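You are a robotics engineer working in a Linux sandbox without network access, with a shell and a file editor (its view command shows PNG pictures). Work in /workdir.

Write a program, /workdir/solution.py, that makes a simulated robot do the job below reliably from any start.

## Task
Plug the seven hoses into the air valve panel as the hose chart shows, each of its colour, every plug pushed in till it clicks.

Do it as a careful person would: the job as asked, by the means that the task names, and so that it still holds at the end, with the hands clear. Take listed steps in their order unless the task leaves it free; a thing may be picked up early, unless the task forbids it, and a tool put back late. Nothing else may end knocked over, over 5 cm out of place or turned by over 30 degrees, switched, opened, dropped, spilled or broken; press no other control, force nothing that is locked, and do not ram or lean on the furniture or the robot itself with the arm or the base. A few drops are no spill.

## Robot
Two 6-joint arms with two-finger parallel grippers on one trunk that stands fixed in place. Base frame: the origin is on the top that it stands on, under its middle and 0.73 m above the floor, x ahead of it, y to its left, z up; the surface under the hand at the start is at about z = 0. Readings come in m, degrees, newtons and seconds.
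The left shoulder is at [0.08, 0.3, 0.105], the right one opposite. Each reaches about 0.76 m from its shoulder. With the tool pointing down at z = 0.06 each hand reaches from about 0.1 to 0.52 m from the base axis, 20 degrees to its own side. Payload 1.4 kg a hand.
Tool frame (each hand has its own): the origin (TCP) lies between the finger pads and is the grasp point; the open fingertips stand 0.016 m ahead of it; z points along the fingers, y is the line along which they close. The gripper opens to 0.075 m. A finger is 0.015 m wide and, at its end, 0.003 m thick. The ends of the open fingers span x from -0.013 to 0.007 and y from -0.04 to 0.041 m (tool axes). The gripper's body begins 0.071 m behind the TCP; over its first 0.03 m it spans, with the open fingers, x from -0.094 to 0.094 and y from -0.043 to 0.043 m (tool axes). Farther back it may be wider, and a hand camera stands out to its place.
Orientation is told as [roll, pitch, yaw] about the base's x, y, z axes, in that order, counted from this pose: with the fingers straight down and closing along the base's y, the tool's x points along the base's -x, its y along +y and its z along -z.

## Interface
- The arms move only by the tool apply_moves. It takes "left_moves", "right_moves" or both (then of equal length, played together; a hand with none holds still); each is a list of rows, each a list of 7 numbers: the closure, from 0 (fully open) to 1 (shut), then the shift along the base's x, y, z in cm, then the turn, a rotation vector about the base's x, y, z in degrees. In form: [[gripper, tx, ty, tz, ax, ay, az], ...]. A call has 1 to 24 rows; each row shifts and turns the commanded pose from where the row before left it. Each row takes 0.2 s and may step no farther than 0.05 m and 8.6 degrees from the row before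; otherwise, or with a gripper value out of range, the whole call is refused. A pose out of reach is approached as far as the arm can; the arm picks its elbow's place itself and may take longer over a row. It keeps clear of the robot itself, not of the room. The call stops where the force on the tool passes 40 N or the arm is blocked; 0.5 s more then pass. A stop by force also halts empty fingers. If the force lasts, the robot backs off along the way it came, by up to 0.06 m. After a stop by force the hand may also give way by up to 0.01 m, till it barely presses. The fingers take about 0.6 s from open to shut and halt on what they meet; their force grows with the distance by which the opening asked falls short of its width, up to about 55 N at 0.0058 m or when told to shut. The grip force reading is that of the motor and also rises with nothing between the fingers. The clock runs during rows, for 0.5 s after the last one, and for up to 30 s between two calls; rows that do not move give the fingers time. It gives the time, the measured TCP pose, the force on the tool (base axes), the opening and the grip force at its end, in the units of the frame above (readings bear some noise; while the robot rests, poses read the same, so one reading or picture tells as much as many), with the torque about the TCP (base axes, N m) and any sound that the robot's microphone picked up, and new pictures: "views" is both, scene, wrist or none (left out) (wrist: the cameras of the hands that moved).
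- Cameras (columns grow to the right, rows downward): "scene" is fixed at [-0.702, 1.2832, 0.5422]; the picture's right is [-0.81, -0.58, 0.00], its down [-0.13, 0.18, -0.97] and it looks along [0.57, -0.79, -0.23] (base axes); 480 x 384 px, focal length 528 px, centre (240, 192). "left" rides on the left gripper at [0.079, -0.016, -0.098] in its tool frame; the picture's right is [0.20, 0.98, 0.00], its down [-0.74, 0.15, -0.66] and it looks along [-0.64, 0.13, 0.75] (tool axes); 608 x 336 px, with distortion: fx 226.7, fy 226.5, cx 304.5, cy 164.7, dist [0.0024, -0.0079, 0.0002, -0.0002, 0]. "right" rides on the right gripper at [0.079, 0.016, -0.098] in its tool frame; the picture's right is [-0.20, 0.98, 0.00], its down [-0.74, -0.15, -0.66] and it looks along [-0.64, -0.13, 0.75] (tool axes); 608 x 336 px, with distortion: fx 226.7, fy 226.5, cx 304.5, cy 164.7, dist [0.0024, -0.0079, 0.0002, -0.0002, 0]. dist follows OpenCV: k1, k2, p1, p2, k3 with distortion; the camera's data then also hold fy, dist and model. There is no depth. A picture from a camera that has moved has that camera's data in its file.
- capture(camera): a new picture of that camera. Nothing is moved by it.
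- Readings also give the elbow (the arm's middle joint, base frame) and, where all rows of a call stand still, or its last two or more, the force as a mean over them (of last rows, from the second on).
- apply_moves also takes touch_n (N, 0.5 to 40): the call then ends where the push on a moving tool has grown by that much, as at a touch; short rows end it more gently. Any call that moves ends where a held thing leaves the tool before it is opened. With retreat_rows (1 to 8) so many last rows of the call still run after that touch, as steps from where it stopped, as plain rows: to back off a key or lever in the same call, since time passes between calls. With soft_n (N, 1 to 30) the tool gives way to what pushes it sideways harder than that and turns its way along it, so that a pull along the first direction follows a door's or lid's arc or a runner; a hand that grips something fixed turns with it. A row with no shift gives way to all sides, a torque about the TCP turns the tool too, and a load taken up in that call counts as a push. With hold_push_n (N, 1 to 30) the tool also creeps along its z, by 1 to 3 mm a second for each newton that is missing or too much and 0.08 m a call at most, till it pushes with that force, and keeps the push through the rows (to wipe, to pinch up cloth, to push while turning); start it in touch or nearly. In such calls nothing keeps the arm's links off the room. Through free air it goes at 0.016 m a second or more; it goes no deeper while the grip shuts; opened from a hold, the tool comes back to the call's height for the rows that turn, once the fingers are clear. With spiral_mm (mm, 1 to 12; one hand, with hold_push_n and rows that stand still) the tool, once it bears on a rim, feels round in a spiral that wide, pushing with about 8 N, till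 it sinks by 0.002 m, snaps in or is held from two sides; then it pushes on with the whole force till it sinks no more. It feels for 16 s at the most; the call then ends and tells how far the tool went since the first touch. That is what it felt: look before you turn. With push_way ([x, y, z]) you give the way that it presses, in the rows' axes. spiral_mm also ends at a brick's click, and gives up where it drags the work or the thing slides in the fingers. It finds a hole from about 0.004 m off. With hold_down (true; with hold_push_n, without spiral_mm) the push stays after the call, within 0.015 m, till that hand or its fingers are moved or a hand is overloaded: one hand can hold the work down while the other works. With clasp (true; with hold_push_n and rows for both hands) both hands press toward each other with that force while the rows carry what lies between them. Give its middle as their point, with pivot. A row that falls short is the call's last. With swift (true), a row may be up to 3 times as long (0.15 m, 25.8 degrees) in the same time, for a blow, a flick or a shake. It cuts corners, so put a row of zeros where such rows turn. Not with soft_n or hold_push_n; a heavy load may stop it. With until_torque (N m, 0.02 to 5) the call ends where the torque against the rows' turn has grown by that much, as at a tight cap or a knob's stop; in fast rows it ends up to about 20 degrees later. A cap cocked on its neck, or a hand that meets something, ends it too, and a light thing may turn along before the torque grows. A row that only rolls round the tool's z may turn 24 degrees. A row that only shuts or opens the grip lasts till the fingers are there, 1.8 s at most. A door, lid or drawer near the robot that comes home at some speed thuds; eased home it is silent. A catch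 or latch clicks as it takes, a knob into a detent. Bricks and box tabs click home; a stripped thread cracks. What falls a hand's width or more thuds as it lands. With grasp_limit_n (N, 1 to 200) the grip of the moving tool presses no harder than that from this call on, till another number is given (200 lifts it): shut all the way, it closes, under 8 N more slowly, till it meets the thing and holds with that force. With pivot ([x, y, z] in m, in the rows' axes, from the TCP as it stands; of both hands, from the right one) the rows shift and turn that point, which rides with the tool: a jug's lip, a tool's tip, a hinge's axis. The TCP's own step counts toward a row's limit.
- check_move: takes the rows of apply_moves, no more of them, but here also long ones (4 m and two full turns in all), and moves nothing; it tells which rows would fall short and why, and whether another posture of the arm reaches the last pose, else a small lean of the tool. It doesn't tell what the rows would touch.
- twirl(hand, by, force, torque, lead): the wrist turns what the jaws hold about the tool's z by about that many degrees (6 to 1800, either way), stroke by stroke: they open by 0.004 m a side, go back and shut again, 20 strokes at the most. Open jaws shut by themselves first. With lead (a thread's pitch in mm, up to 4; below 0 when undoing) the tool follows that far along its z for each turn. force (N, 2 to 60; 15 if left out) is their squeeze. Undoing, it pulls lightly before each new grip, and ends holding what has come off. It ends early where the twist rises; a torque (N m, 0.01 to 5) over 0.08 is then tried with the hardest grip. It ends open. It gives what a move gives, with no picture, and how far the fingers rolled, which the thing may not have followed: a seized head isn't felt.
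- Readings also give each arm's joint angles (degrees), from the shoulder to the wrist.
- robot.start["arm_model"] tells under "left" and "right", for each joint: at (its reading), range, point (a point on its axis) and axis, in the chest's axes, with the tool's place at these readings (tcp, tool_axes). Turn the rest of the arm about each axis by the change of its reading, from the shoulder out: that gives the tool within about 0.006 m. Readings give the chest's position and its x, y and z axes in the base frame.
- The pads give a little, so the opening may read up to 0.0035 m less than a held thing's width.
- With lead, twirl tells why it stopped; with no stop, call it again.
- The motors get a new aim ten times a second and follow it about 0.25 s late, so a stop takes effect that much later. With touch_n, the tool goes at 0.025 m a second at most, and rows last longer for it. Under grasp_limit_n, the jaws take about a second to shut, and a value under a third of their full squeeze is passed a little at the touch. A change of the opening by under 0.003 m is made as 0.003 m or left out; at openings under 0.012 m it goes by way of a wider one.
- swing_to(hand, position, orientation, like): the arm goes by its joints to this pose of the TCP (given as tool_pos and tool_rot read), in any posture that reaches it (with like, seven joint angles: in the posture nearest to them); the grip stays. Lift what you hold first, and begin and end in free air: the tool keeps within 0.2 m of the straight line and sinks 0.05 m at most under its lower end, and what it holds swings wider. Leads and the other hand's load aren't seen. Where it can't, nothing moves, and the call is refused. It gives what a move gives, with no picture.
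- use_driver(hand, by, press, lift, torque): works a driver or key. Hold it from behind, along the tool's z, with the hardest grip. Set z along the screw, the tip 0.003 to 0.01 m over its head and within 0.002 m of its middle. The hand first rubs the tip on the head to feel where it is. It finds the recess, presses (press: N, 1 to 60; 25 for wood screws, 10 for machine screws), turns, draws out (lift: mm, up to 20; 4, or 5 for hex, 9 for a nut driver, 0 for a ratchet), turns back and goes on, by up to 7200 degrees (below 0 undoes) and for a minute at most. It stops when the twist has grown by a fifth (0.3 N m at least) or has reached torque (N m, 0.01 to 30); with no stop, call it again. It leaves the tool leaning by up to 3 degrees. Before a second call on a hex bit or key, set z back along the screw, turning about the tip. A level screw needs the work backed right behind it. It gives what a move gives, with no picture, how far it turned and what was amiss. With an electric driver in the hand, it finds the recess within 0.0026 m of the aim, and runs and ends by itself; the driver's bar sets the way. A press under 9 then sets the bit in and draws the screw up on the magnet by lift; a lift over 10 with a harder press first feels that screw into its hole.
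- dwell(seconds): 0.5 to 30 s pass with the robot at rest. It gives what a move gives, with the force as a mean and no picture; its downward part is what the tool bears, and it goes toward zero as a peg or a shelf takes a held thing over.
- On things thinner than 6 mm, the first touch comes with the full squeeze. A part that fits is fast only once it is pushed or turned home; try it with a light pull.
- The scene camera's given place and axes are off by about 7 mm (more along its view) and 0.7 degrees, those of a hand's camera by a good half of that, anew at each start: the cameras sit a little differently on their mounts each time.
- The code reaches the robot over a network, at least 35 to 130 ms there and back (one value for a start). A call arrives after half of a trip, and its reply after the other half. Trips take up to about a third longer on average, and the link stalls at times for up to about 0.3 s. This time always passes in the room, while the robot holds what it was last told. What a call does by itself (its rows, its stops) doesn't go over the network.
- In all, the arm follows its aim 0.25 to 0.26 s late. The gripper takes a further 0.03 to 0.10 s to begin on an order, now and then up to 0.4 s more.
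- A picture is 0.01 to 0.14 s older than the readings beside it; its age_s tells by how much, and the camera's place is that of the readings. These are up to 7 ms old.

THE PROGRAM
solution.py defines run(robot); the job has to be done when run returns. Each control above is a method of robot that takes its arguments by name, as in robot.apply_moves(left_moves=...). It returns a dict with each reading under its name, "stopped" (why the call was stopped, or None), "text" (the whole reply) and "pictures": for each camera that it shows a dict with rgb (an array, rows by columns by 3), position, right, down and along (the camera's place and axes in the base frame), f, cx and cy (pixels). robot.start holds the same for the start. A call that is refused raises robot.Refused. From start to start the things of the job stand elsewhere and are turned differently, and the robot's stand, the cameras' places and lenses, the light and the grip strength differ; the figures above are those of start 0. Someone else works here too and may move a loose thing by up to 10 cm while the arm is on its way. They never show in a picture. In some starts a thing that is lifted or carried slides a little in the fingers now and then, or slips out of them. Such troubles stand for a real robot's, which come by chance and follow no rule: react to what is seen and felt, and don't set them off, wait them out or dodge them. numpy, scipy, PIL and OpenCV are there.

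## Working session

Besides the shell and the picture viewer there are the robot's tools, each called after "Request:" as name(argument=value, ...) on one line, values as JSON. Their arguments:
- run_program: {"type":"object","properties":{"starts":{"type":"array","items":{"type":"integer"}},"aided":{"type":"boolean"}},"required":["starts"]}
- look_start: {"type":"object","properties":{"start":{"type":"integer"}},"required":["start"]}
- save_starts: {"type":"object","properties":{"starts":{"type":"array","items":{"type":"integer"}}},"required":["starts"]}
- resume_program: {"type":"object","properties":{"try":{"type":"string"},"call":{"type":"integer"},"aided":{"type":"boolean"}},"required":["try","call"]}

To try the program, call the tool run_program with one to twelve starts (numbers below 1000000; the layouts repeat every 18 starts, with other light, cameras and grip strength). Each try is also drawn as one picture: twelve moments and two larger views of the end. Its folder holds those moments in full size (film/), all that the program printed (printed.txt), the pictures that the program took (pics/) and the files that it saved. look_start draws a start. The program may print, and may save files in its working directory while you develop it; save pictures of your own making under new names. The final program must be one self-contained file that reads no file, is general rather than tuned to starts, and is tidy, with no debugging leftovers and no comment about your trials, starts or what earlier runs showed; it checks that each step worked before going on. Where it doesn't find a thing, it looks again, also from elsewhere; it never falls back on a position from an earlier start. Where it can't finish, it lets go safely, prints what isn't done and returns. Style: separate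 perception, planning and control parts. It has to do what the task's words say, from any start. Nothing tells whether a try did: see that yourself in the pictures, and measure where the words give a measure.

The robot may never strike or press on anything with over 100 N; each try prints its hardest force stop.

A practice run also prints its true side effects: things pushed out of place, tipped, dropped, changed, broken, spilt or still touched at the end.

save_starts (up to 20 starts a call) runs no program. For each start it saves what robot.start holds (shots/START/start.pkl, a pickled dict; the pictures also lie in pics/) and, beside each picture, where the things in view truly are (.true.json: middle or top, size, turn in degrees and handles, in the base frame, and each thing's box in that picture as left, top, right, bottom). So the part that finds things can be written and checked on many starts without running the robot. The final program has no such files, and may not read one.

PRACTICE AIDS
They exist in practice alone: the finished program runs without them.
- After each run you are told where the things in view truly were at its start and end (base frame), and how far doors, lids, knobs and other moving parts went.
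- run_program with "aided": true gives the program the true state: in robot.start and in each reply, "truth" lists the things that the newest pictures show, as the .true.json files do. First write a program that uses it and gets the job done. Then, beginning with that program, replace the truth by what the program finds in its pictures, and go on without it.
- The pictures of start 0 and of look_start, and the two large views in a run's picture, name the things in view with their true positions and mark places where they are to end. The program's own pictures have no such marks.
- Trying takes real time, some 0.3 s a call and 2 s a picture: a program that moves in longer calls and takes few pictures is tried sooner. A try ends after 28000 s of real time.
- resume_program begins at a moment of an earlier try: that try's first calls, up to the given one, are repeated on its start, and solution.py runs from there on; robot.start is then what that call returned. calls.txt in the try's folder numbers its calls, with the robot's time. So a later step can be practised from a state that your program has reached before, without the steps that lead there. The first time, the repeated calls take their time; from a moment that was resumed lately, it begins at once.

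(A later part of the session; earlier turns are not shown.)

Request:
run_program(starts=[72,73,74,75,76,77,78,79,80,81,82,85], aided=true)

```text
start 72: the program ran to its end; ended at 1260 s after 549 calls; force stops 1, the hardest at 43 N; side effects: none; picture: runs/038_start72/film.png
truly, at the start (base frame, m): blue air hose middle [0.094, 0.084, 0.003]; blue hose plug middle [0.114, 0.005, 0.006], turned -173.0 degrees; blue hose plug middle [0.153, 0.027, 0.006], turned -169.0 degrees; blue air hose middle [0.15, -0.311, 0.003]; blue hose plug middle [0.151, -0.229, 0.006], turned 147.0 degrees; blue hose plug middle [0.195, -0.242, 0.006], turned 134.0 degrees; blue air hose middle [0.329, -0.396, 0.003]; blue hose plug middle [0.317, -0.315, 0.006], turned 156.0 degrees; blue hose plug middle [0.362, -0.321, 0.006], turned 143.0 degrees; yellow air hose middle [0.369, 0.246, 0.003]; yellow hose plug middle [0.312, 0.156, 0.006], turned 0.0 degrees; yellow hose plug middle [0.355, 0.14, 0.006], turned 131.0 degrees; yellow air hose middle [0.431, -0.45, 0.003]; yellow hose plug middle [0.429, -0.344, 0.006], turned 141.0 degrees; yellow hose plug middle [0.473, -0.352, 0.006], turned 143.0 degrees; red air hose middle [0.417, 0.275, 0.017]
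truly, at the end (base frame, m): blue air hose middle [0.094, 0.084, 0.003]; blue hose plug middle [0.114, 0.005, 0.006], turned -175.0 degrees; blue hose plug middle [0.153, 0.027, 0.006], turned -169.0 degrees; blue air hose middle [0.15, -0.311, 0.003]; blue hose plug middle [0.151, -0.229, 0.006], turned 147.0 degrees; blue hose plug middle [0.195, -0.242, 0.006], turned 134.0 degrees; blue air hose middle [0.329, -0.396, 0.003]; blue hose plug middle [0.317, -0.315, 0.006], turned 156.0 degrees; blue hose plug middle [0.362, -0.321, 0.006], turned 143.0 degrees; yellow air hose middle [0.413, 0.153, 0.01]; yellow hose plug middle [0.301, 0.128, 0.006], turned -3.0 degrees; yellow hose plug middle [0.361, 0.066, 0.041], turned 127.0 degrees; yellow air hose middle [0.431, -0.45, 0.003]; yellow hose plug middle [0.429, -0.344, 0.006], turned 141.0 degrees; yellow hose plug middle [0.473, -0.352, 0.006], turned 143.0 degrees; red air hose middle [0.422, 0.109, 0.057]
Hose 12-14: the right arm was held up; trying again.
Hose 12-14: no red plug can be reached; trying again.
Hose 12-14: the other plug of the hose in socket 6 was not found; trying again.
Hose 12-14: the plug did not come out of socket 6; trying again.
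Hose 12-14: the other plug of the hose in socket 6 was not found; trying again.
Hose 12-14: the fingers did not close on the plug's body; trying again.
Hose 12-14: the fingers did not close on the plug's body; trying again.
Hose 12-14: the red plug is no longer where it was; trying again.
Hose 12-14: the red plug has moved; trying again.
Hose 12-14: the fingers did not close on the plug's body; trying again.
Hose 12-14: the fingers did not close on the plug's body; trying again.
Hose 12-14: the red plug has moved; trying again.
Hose 11-13: the fingers did not close on the plug's body; trying again.

start 73: the program ran to its end; ended at 1313 s after 818 calls; force stops 0; side effects: none; picture: runs/038_start73/film.png
truly, at the start (base frame, m): blue air hose middle [0.2, 0.331, 0.003]; blue hose plug middle [0.238, 0.259, 0.006], turned 172.0 degrees; blue air hose middle [0.278, -0.266, 0.003]; blue air hose middle [0.375, -0.291, 0.003]; blue hose plug middle [0.356, -0.21, 0.006], turned 147.0 degrees; yellow air hose middle [0.317, 0.383, 0.003]; yellow hose plug middle [0.322, 0.277, 0.006], turned 163.0 degrees; yellow hose plug middle [0.365, 0.288, 0.006], turned 171.0 degrees; yellow air hose middle [0.421, -0.355, 0.003]; yellow hose plug middle [0.44, -0.25, 0.006], turned 141.0 degrees; yellow hose plug middle [0.482, -0.268, 0.006], turned 116.0 degrees; red air hose middle [0.44, 0.347, 0.003]; red hose plug middle [0.413, 0.26, 0.006], turned 152.0 degrees; red hose plug middle [0.458, 0.258, 0.006], turned 156.0 degrees; red air hose middle [0.544, 0.353, 0.003]; red hose plug middle [0.547, 0.261, 0.006], turned 171.0 degrees
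truly, at the end (base frame, m): blue air hose middle [0.261, 0.04, 0.066]; blue hose plug middle [0.209, -0.005, 0.01], turned 177.0 degrees; blue hose plug middle [0.283, -0.021, 0.051], turned -98.0 degrees; blue air hose middle [0.327, -0.012, 0.082]; blue hose plug middle [0.345, 0.02, 0.049], turned -40.0 degrees; blue hose plug middle [0.283, 0.02, 0.049], turned -97.0 degrees; blue air hose middle [0.321, 0.102, 0.117]; blue hose plug middle [0.33, 0.155, 0.049], turned -128.0 degrees; blue hose plug middle [0.283, 0.062, 0.049], turned -67.0 degrees; yellow air hose middle [0.339, 0.035, 0.068]; yellow hose plug middle [0.375, 0.155, 0.049], turned 43.0 degrees; yellow air hose middle [0.328, -0.026, 0.07]; yellow hose plug middle [0.363, 0.086, 0.049], turned -80.0 degrees; yellow hose plug middle [0.375, -0.115, 0.049], turned -102.0 degrees; red air hose middle [0.452, 0.075, 0.066]; red hose plug middle [0.46, 0.145, 0.049], turned 67.0 degrees
Hose 11-13: the red plug is no longer where it was; trying again.
Hose 7-8: the plug could not be brought upright; trying again.
Hose 3-6: the plug could not be brought upright; trying again.

start 74: the program ran to its end; ended at 1277 s after 772 calls; force stops 0; side effects: ap blue hose0 is still touched; picture: runs/038_start74/film.png
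truly, at the start (base frame, m): blue air hose middle [0.168, 0.238, 0.003]; blue hose plug middle [0.15, 0.158, 0.006], turned 160.0 degrees; blue hose plug middle [0.195, 0.161, 0.006], turned 164.0 degrees; blue air hose middle [0.213, -0.31, 0.003]; blue hose plug middle [0.209, -0.228, 0.006], turned 150.0 degrees; blue hose plug middle [0.253, -0.239, 0.006], turned 138.0 degrees; blue air hose middle [0.33, -0.332, 0.003]; blue hose plug middle [0.309, -0.253, 0.006], turned 162.0 degrees; blue hose plug middle [0.354, -0.254, 0.006], turned 150.0 degrees; yellow air hose middle [0.277, 0.346, 0.003]; yellow hose plug middle [0.281, 0.24, 0.006], turned 162.0 degrees; yellow hose plug middle [0.324, 0.251, 0.006], turned 170.0 degrees; yellow air hose middle [0.393, -0.353, 0.003]; yellow hose plug middle [0.399, -0.247, 0.006], turned 136.0 degrees; yellow hose plug middle [0.442, -0.259, 0.006], turned 138.0 degrees; red air hose middle [0.456, 0.354, 0.003]
truly, at the end (base frame, m): blue air hose middle [0.262, 0.102, 0.11]; blue hose plug middle [0.243, 0.098, 0.023], turned -133.0 degrees; blue hose plug middle [0.283, 0.062, 0.049], turned -101.0 degrees; blue air hose middle [0.312, -0.012, 0.105]; blue hose plug middle [0.345, 0.02, 0.049], turned -93.0 degrees; blue hose plug middle [0.283, 0.02, 0.049], turned -95.0 degrees; blue air hose middle [0.329, -0.332, 0.003]; blue hose plug middle [0.309, -0.253, 0.006], turned 162.0 degrees; blue hose plug middle [0.353, -0.253, 0.006], turned 161.0 degrees; yellow air hose middle [0.406, 0.042, 0.106]; yellow hose plug middle [0.363, -0.046, 0.049], turned 112.0 degrees; yellow air hose middle [0.343, -0.012, 0.071]; yellow hose plug middle [0.375, -0.115, 0.052], turned -149.0 degrees; yellow hose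 plug middle [0.363, 0.086, 0.049], turned 141.0 degrees; red air hose middle [0.449, 0.026, 0.072]; red hose plug middle [0.389, -0.002, 0.049], turned 121.0 degrees
Hose 12-14: the plug did not turn between the fingers; trying again.
Hose 12-14: the red plug has moved; trying again.
Hose 12-14: the fingers did not close on the plug's body; trying again.
Hose 12-14: the fingers did not close on the plug's body; trying again.
Hose 11-13: the left arm was held up; trying again.
Hose 7-8: the plug did not turn between the fingers; trying again.

start 75: the program ran to its end; ended at 1430 s after 904 calls; force stops 0; side effects: none; picture: runs/038_start75/film.png
truly, at the start (base frame, m): blue air hose middle [0.223, 0.256, 0.003]; blue hose plug middle [0.156, 0.208, 0.006], turned 119.0 degrees; blue hose plug middle [0.191, 0.18, 0.006], turned 122.0 degrees; blue air hose middle [0.191, -0.188, 0.003]; blue hose plug middle [0.173, -0.108, 0.006], turned 160.0 degrees; blue hose plug middle [0.218, -0.111, 0.006], turned 148.0 degrees; blue air hose middle [0.339, -0.278, 0.006]; blue hose plug middle [0.32, -0.198, 0.007], turned 9.0 degrees; blue hose plug middle [0.364, -0.203, 0.006], turned -2.0 degrees; yellow air hose middle [0.343, 0.348, 0.003]; yellow hose plug middle [0.318, 0.245, 0.006], turned 147.0 degrees; yellow hose plug middle [0.363, 0.243, 0.006], turned 154.0 degrees; yellow air hose middle [0.397, -0.366, 0.003]; yellow hose plug middle [0.357, -0.267, 0.006], turned 92.0 degrees; yellow hose plug middle [0.402, -0.26, 0.006], turned 163.0 degrees; red air hose middle [0.421, 0.367, 0.003]
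truly, at the end (base frame, m): blue air hose middle [0.223, 0.256, 0.003]; blue hose plug middle [0.156, 0.208, 0.006], turned 120.0 degrees; blue hose plug middle [0.191, 0.181, 0.006], turned 132.0 degrees; blue air hose middle [0.291, -0.009, 0.078]; blue air hose middle [0.257, 0.1, 0.044]; blue hose plug middle [0.283, 0.062, 0.049], turned -43.0 degrees; blue hose plug middle [0.245, 0.111, 0.02], turned -74.0 degrees; yellow air hose middle [0.337, 0.061, 0.067]; yellow hose plug middle [0.375, 0.155, 0.049], turned -124.0 degrees; yellow air hose middle [0.389, 0.002, 0.08]; yellow hose plug middle [0.363, 0.086, 0.049], turned 162.0 degrees; yellow hose plug middle [0.375, -0.115, 0.049], turned -67.0 degrees; red air hose middle [0.456, -0.01, 0.089]; red hose plug middle [0.46, 0.015, 0.049], turned -35.0 degrees; red hose plug middle [0.389, -0.002, 0.049], turned -57.0 degrees; red air hose middle [0.402, 0.101, 0.06]
Hose 7-8: the yellow plug keeps moving away; trying again.
Hose 7-8: the yellow plug keeps moving away; trying again.
Hose 7-8: the fingers did not close on the plug's body; trying again.
Hose 1-4: the left arm was held up; trying again.
Hose 1-4: the plug did not go into socket 4; trying again.

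start 76: the program ran to its end; ended at 1267 s after 819 calls; force stops 2, the hardest at 40 N; side effects: none; picture: runs/038_start76/film.png
truly, at the start (base frame, m): blue air hose middle [0.165, 0.205, 0.003]; blue air hose middle [0.191, -0.3, 0.003]; blue hose plug middle [0.213, -0.221, 0.006], turned 133.0 degrees; blue hose plug middle [0.251, -0.244, 0.006], turned 120.0 degrees; blue air hose middle [0.346, -0.305, 0.003]; blue hose plug middle [0.353, -0.223, 0.006], turned 162.0 degrees; yellow air hose middle [0.301, 0.352, 0.003]; yellow hose plug middle [0.278, 0.248, 0.006], turned 148.0 degrees; yellow hose plug middle [0.323, 0.248, 0.006], turned 156.0 degrees; yellow air hose middle [0.497, -0.342, 0.003]; yellow hose plug middle [0.44, -0.252, 0.006], turned 172.0 degrees; yellow hose plug middle [0.482, -0.236, 0.006], turned 174.0 degrees; red air hose middle [0.383, 0.333, 0.003]; red hose plug middle [0.409, 0.245, 0.006], turned -174.0 degrees; red hose plug middle [0.448, 0.268, 0.006], turned -171.0 degrees; red air hose middle [0.593, 0.344, 0.003]
truly, at the end (base frame, m): blue air hose middle [0.165, 0.205, 0.003]; blue hose plug middle [0.2, 0.13, 0.006], turned 170.0 degrees; blue air hose middle [0.346, -0.305, 0.003]; blue hose plug middle [0.309, -0.232, 0.006], turned 174.0 degrees; blue hose plug middle [0.353, -0.223, 0.006], turned 24.0 degrees; yellow air hose middle [0.41, 0.045, 0.088]; yellow hose plug middle [0.364, -0.046, 0.049], turned 113.0 degrees; yellow hose plug middle [0.375, 0.155, 0.049], turned -153.0 degrees; yellow air hose middle [0.368, -0.197, 0.041]; yellow hose plug middle [0.375, -0.115, 0.049], turned -130.0 degrees; yellow hose plug middle [0.498, -0.241, 0.006], turned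 78.0 degrees; red air hose middle [0.435, -0.005, 0.064]; red hose plug middle [0.46, 0.015, 0.049], turned 17.0 degrees; red hose plug middle [0.389, -0.002, 0.049], turned 51.0 degrees; red air hose middle [0.427, 0.067, 0.054]; red hose plug middle [0.46, 0.145, 0.049], turned 30.0 degrees
Hose 12-14: the fingers did not close on the plug's body; trying again.
Hose 12-14: the fingers did not close on the plug's body; trying again.
The plug in socket 1 has come out.
Hose 12-14: the plug could not be brought upright; trying again.
Hose 12-14: the right arm was held up; trying again.
Hose 11-13: the plug did not turn between the fingers; trying again.
Hose 11-13: the plug did not turn between the fingers; trying again.

start 77: the program ran to its end; ended at 1284 s after 713 calls; force stops 0; side effects: none; picture: runs/038_start77/film.png
truly, at the start (base frame, m): blue air hose middle [0.213, 0.402, 0.003]; blue hose plug middle [0.156, 0.343, 0.006], turned 129.0 degrees; blue air hose middle [0.165, -0.081, 0.003]; blue hose plug middle [0.115, -0.017, 0.006], turned -174.0 degrees; blue hose plug middle [0.156, 0.001, 0.006], turned 174.0 degrees; blue air hose middle [0.319, -0.227, 0.003]; blue hose plug middle [0.316, -0.146, 0.006], turned 150.0 degrees; blue hose plug middle [0.359, -0.156, 0.006], turned 138.0 degrees; yellow air hose middle [0.328, 0.486, 0.016]; yellow hose plug middle [0.31, 0.384, 0.006], turned 173.0 degrees; yellow hose plug middle [0.335, 0.382, 0.007], turned -173.0 degrees; yellow air hose middle [0.479, -0.224, 0.003]; yellow hose plug middle [0.452, -0.121, 0.006], turned 154.0 degrees; yellow hose plug middle [0.497, -0.119, 0.006], turned 156.0 degrees; red air hose middle [0.398, 0.458, 0.003]; red hose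 plug middle [0.41, 0.367, 0.006], turned -176.0 degrees
truly, at the end (base frame, m): blue air hose middle [0.369, 0.291, 0.105]; blue hose plug middle [0.348, 0.331, 0.022], turned 135.0 degrees; blue air hose middle [0.309, 0.1, 0.112]; blue air hose middle [0.318, -0.227, 0.003]; blue hose plug middle [0.316, -0.146, 0.006], turned 145.0 degrees; blue hose plug middle [0.355, -0.155, 0.006], turned 149.0 degrees; yellow air hose middle [0.339, 0.156, 0.083]; yellow air hose middle [0.349, 0.08, 0.078]; red air hose middle [0.407, 0.171, 0.052]; red air hose middle [0.391, 0.199, 0.071]; hose chart middle [0.648, 0.074, 0.133], turned -86.0 degrees
Hose 11-13: no red plug can be reached; trying again.
Hose 11-13: the left arm was held up; trying again.
Hose 11-13: no red plug can be reached; trying again.
Hose 11-13: the left arm was held up; trying again.
Hose 11-13: no red plug can be reached; trying again.
Hose 11-13: the left arm was held up; trying again.
The plug in socket 14 has come out.
Hose 11-13: no red plug can be reached; trying again.
Hose 7-8: the left arm was held up; trying again.
Hose 7-8: the other plug of the hose in socket 7 was not found; trying again.
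Hose 1-4: the other plug of the hose in socket 4 was not found; trying again.

start 78: the program ran to its end; ended at 1280 s after 699 calls; force stops 3, the hardest at 40 N; side effects: ap yellow hose4 is still touched; picture: runs/038_start78/film.png
truly, at the start (base frame, m): blue air hose middle [0.173, 0.296, 0.003]; blue hose plug middle [0.197, 0.217, 0.006], turned -170.0 degrees; blue hose plug middle [0.235, 0.242, 0.006], turned -167.0 degrees; blue air hose middle [0.238, -0.292, 0.003]; blue hose plug middle [0.197, -0.222, 0.006], turned 178.0 degrees; blue hose plug middle [0.24, -0.21, 0.006], turned 166.0 degrees; blue air hose middle [0.375, -0.334, 0.003]; blue hose plug middle [0.326, -0.268, 0.006], turned -176.0 degrees; blue hose plug middle [0.368, -0.252, 0.006], turned 172.0 degrees; yellow air hose middle [0.335, 0.346, 0.003]; yellow hose plug middle [0.293, 0.248, 0.006], turned 137.0 degrees; yellow hose plug middle [0.337, 0.239, 0.006], turned 145.0 degrees; yellow air hose middle [0.49, -0.35, 0.003]; yellow hose plug middle [0.467, -0.246, 0.006], turned 152.0 degrees; yellow hose plug middle [0.512, -0.246, 0.006], turned 154.0 degrees; red air hose middle [0.484, 0.367, 0.003]
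truly, at the end (base frame, m): blue air hose middle [0.173, 0.296, 0.003]; blue hose plug middle [0.197, 0.217, 0.006], turned -170.0 degrees; blue hose plug middle [0.235, 0.242, 0.006], turned -167.0 degrees; blue air hose middle [0.238, -0.294, 0.003]; blue hose plug middle [0.197, -0.222, 0.006], turned 176.0 degrees; blue hose plug middle [0.249, -0.211, 0.006], turned 173.0 degrees; blue air hose middle [0.375, -0.334, 0.003]; blue hose plug middle [0.326, -0.268, 0.006], turned -176.0 degrees; blue hose plug middle [0.368, -0.252, 0.006], turned 173.0 degrees; yellow air hose middle [0.407, 0.045, 0.108]; yellow hose plug middle [0.363, -0.046, 0.049], turned 122.0 degrees; yellow hose plug middle [0.375, 0.155, 0.049], turned -122.0 degrees; yellow air hose middle [0.399, -0.005, 0.104]; yellow hose plug middle [0.375, -0.115, 0.049], turned 135.0 degrees; yellow hose plug middle [0.363, 0.086, 0.049], turned 0.0 degrees; red air hose middle [0.451, 0.016, 0.093]
Hose 12-14: no red plug can be reached; trying again.
Hose 12-14: no red plug can be reached; trying again.
Hose 12-14: no red plug can be reached; trying again.
Hose 12-14: no red plug can be reached; trying again.
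Hose 12-14: no red plug can be reached; trying again.
Hose 11-13: the fingers did not close on the plug's body; trying again.
Hose 7-8: the fingers did not close on the plug's body; trying again.
Hose 7-8: the fingers did not close on the plug's body; trying again.

start 79: the program ran to its end; ended at 1292 s after 768 calls; force stops 0; side effects: none; picture: runs/038_start79/film.png
truly, at the start (base frame, m): blue hose plug middle [0.21, 0.185, 0.006], turned 161.0 degrees; blue air hose middle [0.174, -0.272, 0.003]; blue hose plug middle [0.174, -0.19, 0.006], turned 147.0 degrees; blue hose plug middle [0.218, -0.203, 0.006], turned 135.0 degrees; blue air hose middle [0.351, -0.287, 0.003]; blue hose plug middle [0.323, -0.21, 0.006], turned 168.0 degrees; blue hose plug middle [0.368, -0.207, 0.006], turned 156.0 degrees; yellow air hose middle [0.344, 0.36, 0.003]; yellow hose plug middle [0.332, 0.254, 0.006], turned 154.0 degrees; yellow hose plug middle [0.376, 0.258, 0.006], turned 162.0 degrees; yellow air hose middle [0.468, -0.302, 0.003]; yellow hose plug middle [0.443, -0.199, 0.006], turned 153.0 degrees; yellow hose plug middle [0.488, -0.197, 0.006], turned 155.0 degrees; red air hose middle [0.418, 0.374, 0.003]; red hose plug middle [0.412, 0.282, 0.006], turned 165.0 degrees; red hose plug middle [0.456, 0.29, 0.006], turned 169.0 degrees
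truly, at the end (base frame, m): blue air hose middle [0.187, 0.264, 0.003]; blue hose plug middle [0.165, 0.185, 0.006], turned 158.0 degrees; blue hose plug middle [0.21, 0.185, 0.006], turned 161.0 degrees; blue air hose middle [0.273, 0.102, 0.075]; blue hose plug middle [0.33, 0.155, 0.049], turned -91.0 degrees; blue air hose middle [0.334, 0.04, 0.074]; blue hose plug middle [0.345, 0.02, 0.049], turned 22.0 degrees; yellow air hose middle [0.408, 0.043, 0.101]; yellow hose plug middle [0.375, 0.155, 0.049], turned 49.0 degrees; yellow hose plug middle [0.363, -0.046, 0.049], turned -146.0 degrees; yellow air hose middle [0.335, -0.005, 0.07]; yellow hose plug middle [0.375, -0.115, 0.049], turned -142.0 degrees; yellow hose plug middle [0.363, 0.086, 0.049], turned 136.0 degrees; red air hose middle [0.442, 0.035, 0.068]; red hose plug middle [0.46, 0.015, 0.05], turned 87.0 degrees; red hose plug middle [0.389, -0.002, 0.049], turned -60.0 degrees
Hose 2-9: the plug did not turn between the fingers; trying again.

start 80: the program ran to its end; ended at 1283 s after 798 calls; force stops 1, the hardest at 40 N; side effects: none; picture: runs/038_start80/film.png
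truly, at the start (base frame, m): blue air hose middle [0.235, 0.38, 0.003]; blue hose plug middle [0.236, 0.298, 0.006], turned 173.0 degrees; blue hose plug middle [0.279, 0.311, 0.006], turned 177.0 degrees; blue air hose middle [0.163, -0.243, 0.003]; blue hose plug middle [0.17, -0.161, 0.006], turned 142.0 degrees; blue hose plug middle [0.212, -0.177, 0.006], turned 130.0 degrees; blue air hose middle [0.361, -0.323, 0.003]; blue hose plug middle [0.332, -0.246, 0.006], turned 168.0 degrees; blue hose plug middle [0.377, -0.242, 0.006], turned 156.0 degrees; yellow air hose middle [0.316, 0.367, 0.003]; yellow hose plug middle [0.321, 0.26, 0.006], turned 163.0 degrees; yellow hose plug middle [0.364, 0.272, 0.006], turned 171.0 degrees; yellow air hose middle [0.44, -0.322, 0.003]; yellow hose plug middle [0.432, -0.215, 0.006], turned 144.0 degrees; yellow hose plug middle [0.477, -0.222, 0.006], turned 146.0 degrees; red air hose middle [0.41, 0.339, 0.003]
truly, at the end (base frame, m): blue air hose middle [0.272, -0.069, 0.092]; blue hose plug middle [0.33, -0.115, 0.049], turned -106.0 degrees; blue air hose middle [0.319, 0.096, 0.111]; blue hose plug middle [0.33, 0.155, 0.049], turned -104.0 degrees; blue hose plug middle [0.283, 0.062, 0.049], turned -85.0 degrees; blue air hose middle [0.317, 0.013, 0.07]; blue hose plug middle [0.345, 0.02, 0.049], turned -14.0 degrees; yellow air hose middle [0.375, 0.049, 0.101]; yellow hose plug middle [0.375, 0.155, 0.049], turned -92.0 degrees; yellow hose plug middle [0.363, -0.046, 0.049], turned -79.0 degrees; yellow air hose middle [0.382, 0.005, 0.087]; yellow hose plug middle [0.363, 0.086, 0.049], turned 112.0 degrees; yellow hose plug middle [0.375, -0.115, 0.049], turned -98.0 degrees; red air hose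 middle [0.447, -0.01, 0.11]; red hose plug middle [0.46, 0.015, 0.049], turned -54.0 degrees; red hose plug middle [0.389, -0.002, 0.049], turned -78.0 degrees
Hose 2-9: the plug does not sit well in the fingers; trying again.
Hose 3-6: the plug did not turn between the fingers; trying again.
All seven hoses are plugged in.

start 81: the program ran to its end; ended at 1285 s after 718 calls; force stops 0; side effects: ap yellow hose4 is still touched; picture: runs/038_start81/film.png
truly, at the start (base frame, m): blue air hose middle [0.218, 0.225, 0.003]; blue hose plug middle [0.155, 0.172, 0.006], turned 123.0 degrees; blue hose plug middle [0.192, 0.147, 0.006], turned 127.0 degrees; blue air hose middle [0.142, -0.275, 0.003]; blue hose plug middle [0.156, -0.194, 0.006], turned 137.0 degrees; blue hose plug middle [0.197, -0.214, 0.006], turned 125.0 degrees; blue air hose middle [0.342, -0.36, 0.003]; blue hose plug middle [0.319, -0.282, 0.006], turned 163.0 degrees; blue hose plug middle [0.364, -0.282, 0.006], turned 151.0 degrees; yellow air hose middle [0.352, 0.317, 0.003]; yellow hose plug middle [0.327, 0.214, 0.006], turned 147.0 degrees; yellow hose plug middle [0.372, 0.213, 0.006], turned 155.0 degrees; yellow air hose middle [0.417, -0.377, 0.003]; yellow hose plug middle [0.401, -0.272, 0.006], turned 149.0 degrees; yellow hose plug middle [0.446, -0.274, 0.006], turned 151.0 degrees; red air hose middle [0.447, 0.281, 0.003]
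truly, at the end (base frame, m): blue air hose middle [0.218, 0.225, 0.003]; blue hose plug middle [0.155, 0.172, 0.006], turned 123.0 degrees; blue hose plug middle [0.192, 0.147, 0.006], turned 127.0 degrees; blue air hose middle [0.142, -0.275, 0.003]; blue hose plug middle [0.156, -0.194, 0.006], turned 137.0 degrees; blue hose plug middle [0.197, -0.214, 0.006], turned 125.0 degrees; blue air hose middle [0.342, -0.36, 0.003]; blue hose plug middle [0.319, -0.282, 0.006], turned 163.0 degrees; blue hose plug middle [0.364, -0.282, 0.006], turned 154.0 degrees; yellow air hose middle [0.333, -0.001, 0.07]; yellow hose plug middle [0.375, 0.105, 0.049], turned 27.0 degrees; yellow hose plug middle [0.363, -0.096, 0.049], turned 77.0 degrees; yellow air hose middle [0.366, -0.049, 0.101]; yellow hose plug middle [0.375, -0.165, 0.049], turned 61.0 degrees; yellow hose plug middle [0.363, 0.036, 0.049], turned -149.0 degrees; red air hose middle [0.45, -0.038, 0.106]
Hose 12-14: the other plug of the hose in socket 3 was not found; trying again.
Hose 12-14: the red plug keeps moving away; trying again.
Hose 12-14: the red plug keeps moving away; trying again.
Hose 12-14: the fingers did not get down to the plug; trying again.
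Hose 12-14: the other plug of the hose in socket 2 was not found; trying again.
Hose 5-10: the plug could not be brought upright; trying again.
Hose 5-10: the plug could not be brought upright; trying again.
Hose 7-8: no yellow plug can be reached; trying again.

start 82: the program ran to its end; ended at 1256 s after 763 calls; force stops 5, the hardest at 40 N; side effects: none; picture: runs/038_start82/film.png
truly, at the start (base frame, m): blue air hose middle [0.121, -0.056, 0.003]; blue hose plug middle [0.14, -0.136, 0.006], turned -174.0 degrees; blue hose plug middle [0.18, -0.114, 0.006], turned -170.0 degrees; blue air hose middle [0.241, -0.576, 0.003]; blue hose plug middle [0.18, -0.521, 0.006], turned 160.0 degrees; blue hose plug middle [0.218, -0.497, 0.006], turned 163.0 degrees; blue air hose middle [0.271, -0.606, 0.005]; blue hose plug middle [0.266, -0.524, 0.007], turned 172.0 degrees; blue hose plug middle [0.309, -0.534, 0.007], turned 167.0 degrees; yellow air hose middle [0.32, 0.073, 0.003]; yellow air hose middle [0.375, -0.612, 0.003]; yellow hose plug middle [0.344, -0.51, 0.006], turned 157.0 degrees; yellow hose plug middle [0.389, -0.506, 0.006], turned 159.0 degrees; red air hose middle [0.441, 0.079, 0.003]; red hose plug middle [0.439, -0.013, 0.006], turned 143.0 degrees; red air hose middle [0.633, 0.013, 0.003]
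truly, at the end (base frame, m): blue air hose middle [0.307, -0.31, 0.103]; blue hose plug middle [0.345, -0.28, 0.049], turned 142.0 degrees; blue hose plug middle [0.283, -0.28, 0.049], turned -131.0 degrees; blue air hose middle [0.273, -0.191, 0.06]; blue hose plug middle [0.283, -0.238, 0.049], turned 67.0 degrees; blue hose plug middle [0.215, -0.229, 0.009], turned 44.0 degrees; blue air hose middle [0.269, -0.605, 0.003]; blue hose plug middle [0.27, -0.524, 0.006], turned 29.0 degrees; blue hose plug middle [0.31, -0.534, 0.006], turned 134.0 degrees; yellow air hose middle [0.328, -0.231, 0.067]; yellow hose plug middle [0.363, -0.346, 0.049], turned -115.0 degrees; yellow hose plug middle [0.375, -0.145, 0.05], turned -96.0 degrees; yellow air hose middle [0.363, -0.297, 0.067]; yellow hose plug middle [0.363, -0.214, 0.049], turned -49.0 degrees; yellow hose plug middle [0.375, -0.415, 0.049], turned -3.0 degrees; red air hose middle [0.458, -0.336, 0.041]
Hose 11-13: the fingers did not close on the plug's body; trying again.
The plug in socket 12 has come out.
Hose 11-13: the fingers did not close on the plug's body; trying again.
Hose 11-13: the fingers did not close on the plug's body; trying again.
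Hose 11-13: the plug did not turn between the fingers; trying again.
Hose 2-9: the fingers did not close on the plug's body; trying again.
Hose 1-4: the fingers did not close on the plug's body; trying again.
Hose 1-4: the fingers did not close on the plug's body; trying again.
Hose 1-4: the blue plug has moved; trying again.

start 85: the program ran to its end; ended at 1275 s after 741 calls; force stops 1, the hardest at 40 N; side effects: none; picture: runs/038_start85/film.png
truly, at the start (base frame, m): blue air hose middle [0.128, 0.474, 0.003]; blue hose plug middle [0.135, 0.392, 0.006], turned 179.0 degrees; blue hose plug middle [0.177, 0.409, 0.006], turned -178.0 degrees; blue air hose middle [0.127, 0.036, 0.003]; blue hose plug middle [0.109, 0.116, 0.006], turned 160.0 degrees; blue hose plug middle [0.154, 0.113, 0.006], turned 148.0 degrees; blue air hose middle [0.332, -0.082, 0.003]; blue hose plug middle [0.319, -0.001, 0.006], turned 157.0 degrees; yellow air hose middle [0.277, 0.561, 0.003]; yellow hose plug middle [0.319, 0.463, 0.006], turned -176.0 degrees; yellow hose plug middle [0.355, 0.489, 0.006], turned -168.0 degrees; yellow air hose middle [0.512, -0.113, 0.003]; yellow hose plug middle [0.428, -0.047, 0.006], turned -169.0 degrees; yellow hose plug middle [0.463, -0.018, 0.006], turned -167.0 degrees; red air hose middle [0.409, 0.58, 0.003]; red hose plug middle [0.401, 0.489, 0.006], turned 164.0 degrees
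truly, at the end (base frame, m): blue air hose middle [0.128, 0.474, 0.003]; blue hose plug middle [0.135, 0.392, 0.006], turned 179.0 degrees; blue hose plug middle [0.177, 0.409, 0.006], turned -178.0 degrees; blue air hose middle [0.326, 0.253, 0.087]; blue hose plug middle [0.345, 0.22, 0.049], turned 16.0 degrees; blue hose plug middle [0.283, 0.22, 0.049], turned -63.0 degrees; blue air hose middle [0.292, 0.214, 0.12]; blue hose plug middle [0.283, 0.262, 0.049], turned -82.0 degrees; blue hose plug middle [0.283, 0.178, 0.049], turned -70.0 degrees; yellow air hose middle [0.334, 0.256, 0.078]; yellow hose plug middle [0.375, 0.355, 0.049], turned 35.0 degrees; yellow hose plug middle [0.363, 0.154, 0.049], turned 4.0 degrees; yellow air hose middle [0.386, 0.174, 0.084]; yellow hose plug middle [0.363, 0.286, 0.049], turned -71.0 degrees; yellow hose plug middle [0.375, 0.085, 0.049], turned -72.0 degrees; red air hose middle [0.461, 0.225, 0.09]
Hose 12-14: the left arm was held up; trying again.
Hose 11-13: the plug did not turn between the fingers; trying again.
Hose 11-13: the plug did not turn between the fingers; trying again.
Hose 2-9: the blue plug keeps moving away; trying again.
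Hose 1-4: the fingers did not close on the plug's body; trying again.
```

```bash
cd /workdir; python3 dev/att.py 038 72 73 74 75 76 77 | cut -c1-170
```

```text
== 038_start72 ['END sim 1260 real 2701 pics 139']
  10 t  23 r12-14 1 l z 6 tilt 90 phi 170 lean 10 side  2 c  7.6 gap -1 |170 W25>80 170 76 I1 75. 77.. OK
  51 t 111 r12-14 2 r z 9 tilt 76 phi 160 lean 15 side 14 c  3.4 gap 35 |161 W25>80 161 63 N70>80 65 70 I12 70. 71.... OK
 110 t 212 r12-14 U r from 1 phi 70 lean 20 I14 FAIL run: right arm was held up
 131 t 251 r12-14  FAIL plug_in: ed plug can be reached
 142 t 282 r12-14 U r from 12 phi 70 lean 20 I6 50 replan W70>70 50 ? 76 I6 73. 71.. OK
 186 t 390 r12-14  FAIL plug_in: other plug of the hose in sock
 205 t 453 r12-14 U r from 6 phi 70 lean 20 FAIL unplug: plug did not come out of socke
 218 t 488 r12-14 U r from 6 phi 70 lean 20 I6 ? 70.. 70.. OK
 243 t 542 r12-14  FAIL plug_in: other plug of the hose in sock
 262 t 607 r12-14 U r from 6 phi 80 lean 10 I2 80. 82.. OK
 287 t 668 r12-14 2 r z24 tilt 30 phi  20 lean 46 side 15 c  3.8 gap 31 FAIL take: fingers did not close on the p
 300 t 700 r12-14 2 r z25 tilt 26 phi  30 lean 48 side 21 c  3.6 gap 27 FAIL take: fingers did not close on the p
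 318 t 738 r12-14 2 l z14 tilt 88 phi  20 lean 58 side 57 c 12.8 gap  8 FAIL take: red plug is no longer where it
 333 t 785 r12-14 U l from 2 phi 70 lean 20 I3 ? 70. 70.. OK
 364 t 846 r12-14 2 r z27 tilt 47 phi  80 lean 41 side 33 c  4.0 gap  6 FAIL take: red plug has moved
 383 t 890 r12-14 2 r z35 tilt 35 phi  80 lean 29 side 25 c  1.8 gap 12 FAIL take: fingers did not close on the p
 402 t 928 r12-14 2 r z33 tilt 20 phi  70 lean 29 side 19 c  1.5 gap 10 FAIL take: fingers did not close on the p
 428 t 986 r12-14 U r from 3 phi 80 lean 10 I6 81. ? 81. OK
 452 t1043 r12-14 2 r z38 tilt108 phi -10 lean  8 side  1 c  8.0 gap -0 FAIL take: red plug has moved
 478 t1139 r11-13 1 l z 6 tilt 90 phi 160 lean 20 side  0 c  6.0 gap -1 |160 W25>70 160 81 W70>60 81 67 I13 69. 68... OK
 535 t1236 r11-13 2 l z15 tilt 63 phi  30 lean 35 side 34 c  2.9 gap 13 FAIL take: fingers did not close on the p
== 038_start73 ['END sim 1313 real 3494 pics 151']
  12 t  29 r12-14 1 l z 7 tilt 91 phi  10 lean 10 side  1 c  7.5 gap -1 |10 W25>80 10 66 I3 66. 68.. OK
  50 t 106 r12-14 2 l z42 tilt 89 phi -10 lean 18 side 15 c  6.1 gap  6 |-12 W25>60 -12 50 N70>80 50 63 I12 65. 63.. OK
  97 t 178 r12-14 U l from 3 phi 70 lean 20 I14 65. 67........ OK
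 143 t 239 r11-13 1 l z 6 tilt 90 phi 160 lean 21 side  5 c  6.4 gap -1 FAIL take: red plug is no longer where it
 148 t 252 r11-13 1 l z 6 tilt 90 phi 170 lean 11 side  5 c  7.0 gap -1 |170 W25>80 170 88 W70>70 88 87 I13 84. 85.. OK
 190 t 321 r11-13 2 l z15 tilt 61 phi  30 lean  5 side  4 c  2.8 gap  9 |31 N55>90 31 77 I11 76. 74.. OK
 229 t 383 y5-10 1 l z 7 tilt 89 phi 170 lean 10 side  3 c  3.5 gap -1 |170 W25>80 170 55 W40>80 ? 53 76 I5 75. 76.. OK
 280 t 467 y5-10 2 l z10 tilt 74 phi 170 lean  6 side  3 c  3.7 gap 15 |170 W25>80 170 65 I10 ? 65. ? 65............ ? 65. ? 66.............. OK
 402 t 615 y7-8 1 r z 6 tilt 91 phi 170 lean 11 side  3 c  5.5 gap -1 |171 W25>80 171 76 I7 78. 77.. OK
 443 t 682 y7-8 2 r z 7 tilt 89 phi 170 lean  9 side  2 c  4.9 gap 38 |170 W25>70 170 84 N70>70 85 84 N70>70 82 80 FAIL plug_in: plug could not be brought upri
 488 t 766 y7-8 2 r z 7 tilt 89 phi 170 lean  9 side  3 c  5.5 gap 31 |171 W25>70 171 37 N55>70 37 64 I8 62. ? 64. 64....... OK
 557 t 866 b2-9 1 r z 6 tilt 90 phi 170 lean 11 side  5 c  5.6 gap -1 |169 W25>80 169 50 W25>80 55 76 I2 76. 78.. OK
 608 t 958 b2-9 2 r z 8 tilt 84 phi 170 lean  7 side  5 c  3.6 gap 18 |170 W14>80 170 78 I9 81. ? 79... OK
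 654 t1030 b1-4 1 r z 6 tilt 91 phi 170 lean 10 side  0 c  5.1 gap -1 |170 W25>80 170 73 I1 72. ? 72.. OK
 692 t1092 b1-4 2 l z26 tilt 14 phi  40 lean 50 side 14 c  3.9 gap  8 |46 N70>80 46 63 I4 64. 64.. OK
 732 t1166 b3-6 1 l z 6 tilt 90 phi 170 lean 12 side  7 c  5.5 gap -1 |170 W25>90 170 92 I3 ? 92. ? 90.. OK
 771 t1228 b3-6 2 l z10 tilt 75 phi 160 lean  9 side  7 c  4.6 gap 21 |161 W25>70 161 85 W70>70 85 83 W70>70 84 83 FAIL plug_in: plug could not be brought upri
== 038_start74 ['END sim 1277 real 3106 pics 155']
  14 t  29 r12-14 1 l z 6 tilt 90 phi 170 lean 10 side  1 c  6.5 gap -1 |170 W25>80 170 89 I13 90. 90.. OK
  48 t 102 r12-14 2 l z13 tilt 68 phi  10 lean 21 side 17 c  3.2 gap 13 |10 N40>80 10 FAIL stand_up: plug did not turn between the 
  70 t 140 r12-14 2 r z27 tilt 49 phi   0 lean 44 side 14 c  7.2 gap  4 FAIL take: red plug has moved
  83 t 169 r12-14 1 l z25 tilt 53 phi 140 lean  4 side  2 c 11.5 gap -1 FAIL take: fingers did not close on the p
 111 t 232 r12-14 U l from 13 phi 80 lean 10 I5 ? 80. 81.. OK
 139 t 287 r12-14 2 l z19 tilt 52 phi  20 lean 26 side 17 c  4.1 gap 16 FAIL take: fingers did not close on the p
 157 t 323 r12-14 2 l z14 tilt 63 phi  20 lean  7 side  3 c  4.7 gap 15 |19 N55>70 19 64 I12 59. 58......... 57. 59... OK
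 238 t 425 r12-14 U l from 5 phi 70 lean 20 I14 68. 68.. OK
 263 t 461 r11-13 1 l z 7 tilt 90 phi 170 lean 15 side 11 c  4.3 gap -1 |170 W25>80 170 78 I13 78. 79.. OK
 305 t 524 r11-13 2 l z 9 tilt 78 phi 160 lean  8 side  2 c  3.9 gap 29 |161 W14>60 161 FAIL run: left arm was held up
 337 t 585 r11-13 2 l z15 tilt 63 phi 160 lean 28 side 26 c  6.0 gap 32 |163 W40>90 163 88 I11 87.. 88.. OK
 377 t 647 y5-10 1 l z 6 tilt 90 phi  10 lean 10 side  3 c  3.4 gap -1 |10 W25>80 10 67 I5 65. 66.. OK
 415 t 716 y5-10 2 l z 9 tilt 77 phi  10 lean  4 side  1 c  3.6 gap 29 |10 W25>80 10 95 W70>80 94 82 N70>60 82 70 I10 70. 71........ OK
 501 t 841 y7-8 1 r z 6 tilt 90 phi 170 lean 10 side  2 c  5.7 gap -1 |170 W25>80 170 ? 82 I7 ? 90. 88........ OK
 559 t 928 y7-8 2 r z 7 tilt 91 phi 170 lean 11 side  4 c  5.5 gap 40 |171 W25>70 171 FAIL stand_up: plug did not turn between the 
 588 t 985 y7-8 2 r z 8 tilt 82 phi 170 lean  4 side  3 c  5.9 gap 12 |170 W25>70 170 79 W70>60 81 68 I8 69. ? 69.. OK
 643 t1070 b2-9 1 r z 6 tilt 91 phi 170 lean 11 side  1 c  5.5 gap -1 |170 W25>80 170 60 W40>90 57 81 I2 79. 81... OK
 696 t1152 b2-9 2 l z24 tilt 31 phi  30 lean 42 side 20 c  5.2 gap 14 |30 N55>90 30 76 I9 76. 74.. OK
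 737 t1220 b1-4 1 l z 6 tilt 90 phi 170 lean 10 side  4 c  5.3 gap -1 |170 W25>80 170 62 I1 62. 64.. OK
== 038_start75 ['END sim 1430 real 3781 pics 161']
   8 t  17 r12-14 1 l z 6 tilt 90 phi 170 lean 10 side  3 c  7.1 gap -1 |170 W25>80 170 68 I5 68. 70.. OK
  45 t  94 r12-14 2 l z 8 tilt 84 phi 170 lean  6 side  4 c  3.0 gap 29 |170 W25>80 170 77 I12 76. 78.. OK
  84 t 156 r12-14 U l from 5 phi 70 lean 20 I14 70. 70..... OK
 116 t 197 r11-13 1 l z 6 tilt 90 phi 170 lean 10 side  1 c  4.4 gap -1 |170 W25>80 170 73 I13 73. 74.... OK
 163 t 266 r11-13 2 l z10 tilt 74 phi 170 lean 10 side  8 c  4.9 gap 31 |170 W25>80 170 78 I11 77. 78.... OK
 215 t 345 y5-10 1 l z 7 tilt 90 phi 170 lean 10 side  1 c  3.7 gap -1 |170 W25>80 170 76 I5 ? 77. ? 76.. OK
 253 t 407 y5-10 2 l z 7 tilt 90 phi  10 lean 10 side  2 c  5.0 gap 18 |10 N55>70 10 62 I10 ? 59. 56........... 60. 61.. OK
 341 t 527 y7-8 1 r z 7 tilt 90 phi 170 lean 10 side  0 c  5.6 gap -1 |170 W25>80 170 ? 70 I7 74. 78.. OK
 378 t 595 y7-8 2 r z11 tilt 89 phi 170 lean 13 side  9 c  7.4 gap 22 FAIL take: yellow plug keeps moving away
 404 t 640 y7-8 2 r z 7 tilt 89 phi 160 lean 19 side  1 c  7.0 gap 17 FAIL take: yellow plug keeps moving away
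 432 t 690 y7-8 2 r z 7 tilt 86 phi  20 lean 16 side  2 c  7.4 gap  9 FAIL take: fingers did not close on the p
 447 t 725 y7-8 U r from 7 phi 70 lean 20 I7 65. 69.............. OK
 518 t 814 y7-8 2 r z 7 tilt 90 phi   0 lean  1 side  1 c  7.7 gap 32 |1 N25>70 1 52 N55>70 56 ? 68 I8 61. 62.. OK
 577 t 912 b2-9 1 r z 6 tilt 91 phi 170 lean 11 side  2 c  5.0 gap -1 |170 W25>80 170 76 I2 78. 79.. OK
 614 t 975 b2-9 2 l z22 tilt 39 phi  40 lean 46 side 35 c  4.7 gap 12 |35 N55>90 35 ? 101 I9 92. 90.. OK
 662 t1055 b1-4 1 r z 6 tilt 91 phi 170 lean 11 side  4 c  5.2 gap -1 |169 W25>80 169 59 W40>90 58 92 I1 92. ? 92. 92.. OK
 717 t1150 b1-4 2 l z19 tilt 50 phi 170 lean 32 side 10 c  4.0 gap 30 |171 W25>80 171 FAIL run: left arm was held up
 753 t1229 b1-4 2 l z14 tilt109 phi  10 lean 35 side 19 c  9.3 gap  2 |8 N55>70 8 ? 81 I4 ? 75. ? 73.. ? 73 ? 73. ? 70....... ? 73. ? 71... ? 71 ? 71. ? 71........ ? 71 7
== 038_start76 ['END sim 1267 real 3156 pics 144']
  36 t  79 r12-14 1 l z 6 tilt 90 phi 170 lean 10 side  2 c  7.0 gap -1 |170 W25>80 170 74 I1 75. 75.. OK
  74 t 156 r12-14 2 l z11 tilt 71 phi 170 lean 10 side  5 c  3.2 gap 12 |173 W25>80 173 75 I12 76. 76......... 76. 76.. OK
 154 t 260 r12-14 U l from 1 phi 70 lean 20 FAIL unplug: fingers did not close on the p
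 162 t 274 r12-14 U l from 1 phi 70 lean 20 FAIL unplug: fingers did not close on the p
 176 t 294 r12-14 2 r z42 tilt 78 phi -20 lean 32 side  5 c  9.6 gap  6 |-27 FAIL plug_in: plug could not be brought upri
 195 t 334 r12-14 U r from 12 phi 70 lean 20 I6 ? 70. 72.. OK
 223 t 389 r12-14 2 r z18 tilt 52 phi  20 lean 44 side 35 c  4.4 gap 23 FAIL run: right arm was held up
 233 t 411 r12-14 2 r z20 tilt 45 phi  10 lean 49 side 27 c  4.4 gap 24 |3 N25>80 3 69 I12 69. 66 64. 64.. OK
 284 t 488 r12-14 U r from 6 phi 70 lean 20 I14 ? 70. 56.......... ? 50 replan N70>70 50 65 I14 ? 67. 69.............. 73. 65.............. 65. 69...... 61 OK
 501 t 741 r11-13 1 l z 6 tilt 90 phi 170 lean 15 side 12 c  4.9 gap -1 |171 W25>80 171 52 W25>80 55 90 W70>70 87 69 I13 67. 68.. OK
 569 t 862 r11-13 2 l z14 tilt 65 phi  10 lean 15 side  2 c  2.5 gap 27 |5 N40>90 5 FAIL stand_up: plug did not turn between the 
 600 t 915 r11-13 2 l z11 tilt 73 phi   0 lean 18 side  4 c  4.0 gap 11 |-0 W25>90 -0 FAIL stand_up: plug did not turn between the 
 628 t 960 r11-13 2 l z18 tilt 71 phi  10 lean 25 side 23 c  5.9 gap  3 |8 N40>90 8 ? 113 W70>90 113 79 I11 78. 79... OK
 683 t1045 y5-10 1 l z 7 tilt 89 phi   0 lean  5 side  5 c  3.8 gap -1 |0 W25>80 0 88 I5 85. 85.. OK
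 721 t1111 y5-10 2 l z 7 tilt 91 phi -20 lean 19 side  3 c  8.0 gap  8 |-20 W14>70 -20 76 I10 75. 74........ OK
 778 t1198 y7-8 1 r z 7 tilt 90 phi 170 lean 10 side  3 c  5.8 gap -1 |170 W25>80 170 ? 74 I7 73. 73.. OK
== 038_start77 ['END sim 1284 real 3139 pics 153']
  39 t  98 r12-14 1 l z 6 tilt 90 phi   0 lean  5 side  5 c  6.8 gap -1 |0 W25>80 0 81 I7 82. 82.. OK
  81 t 187 r12-14 2 l z 7 tilt 93 phi -20 lean 17 side  2 c  8.0 gap -3 |-19 N14>80 -19 81 I14 81.. 82.. OK
 122 t 256 r12-14 U l from 7 phi 70 lean 20 I12 68.. 69.......... OK
 174 t 324 r11-13  FAIL plug_in: ed plug can be reached
 174 t 324 r11-13  FAIL run: left arm was held up
 175 t 328 r11-13  FAIL plug_in: ed plug can be reached
 175 t 328 r11-13  FAIL run: left arm was held up
 176 t 331 r11-13  FAIL plug_in: ed plug can be reached
 176 t 331 r11-13  FAIL run: left arm was held up
 183 t 344 r11-13  FAIL plug_in: ed plug can be reached
 183 t 344 r11-13 1 l z 7 tilt 89 phi 170 lean 10 side  3 c  6.4 gap -1 |171 W25>80 171 90 I13 90.. 91.. OK
 232 t 428 r11-13 2 l z11 tilt 72 phi 170 lean 30 side 29 c  5.7 gap 16 |175 W25>80 175 83 I11 83. ? 83. ? 83.. OK
 277 t 503 y5-10 1 l z 7 tilt 89 phi   0 lean  7 side  7 c  5.7 gap -1 |0 W25>80 0 69 I5 69. 66... OK
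 322 t 577 y5-10 2 l z 7 tilt 87 phi 170 lean  7 side  1 c  3.6 gap 37 |170 W25>80 170 64 N70>80 66 74 I10 74.. 77.. OK
 380 t 676 y7-8 1 r z 6 tilt 90 phi 170 lean 10 side  0 c  6.2 gap -1 |171 W25>80 171 65 I7 ? 64. ? 47 47 replan W25>90 47 ? 99 W55>80 ? 99 95 I7 92. 92..... OK
 461 t 817 y7-8 2 l z11 tilt 73 phi  10 lean 10 side  6 c  4.7 gap 11 |8 N40>90 8 FAIL run: left arm was held up
 481 t 863 y7-8  FAIL plug_in: other plug of the hose in sock
 481 t 863 y7-8 U l from 7 phi 70 lean 20 I7 58 replan W70>80 60 69 I7 71. 73.. OK
 527 t 942 y7-8 2 l z 7 tilt 88 phi 170 lean 12 side  9 c  5.8 gap  8 |170 W25>80 170 77 I8 ? 43 replan N55>80 44 ? 83 I8 81.. ? 81.. OK
 579 t1029 b2-9 1 l z 7 tilt 90 phi   0 lean  4 side  4 c  5.7 gap -1 |1 W25>80 1 85 I2 84. 84.. OK
 614 t1089 b2-9 2 l z26 tilt  0 phi  40 lean 50 side  1 c  4.1 gap 12 |42 N55>80 42 64 I9 65. 66. 66.. OK
 656 t1160 b1-4 1 l z 7 tilt 89 phi  30 lean 29 side  1 c  6.5 gap -1 |31 W25>80 31 77 I4 77. 76.. OK
 691 t1222 b1-4  FAIL plug_in: other plug of the hose in sock
```

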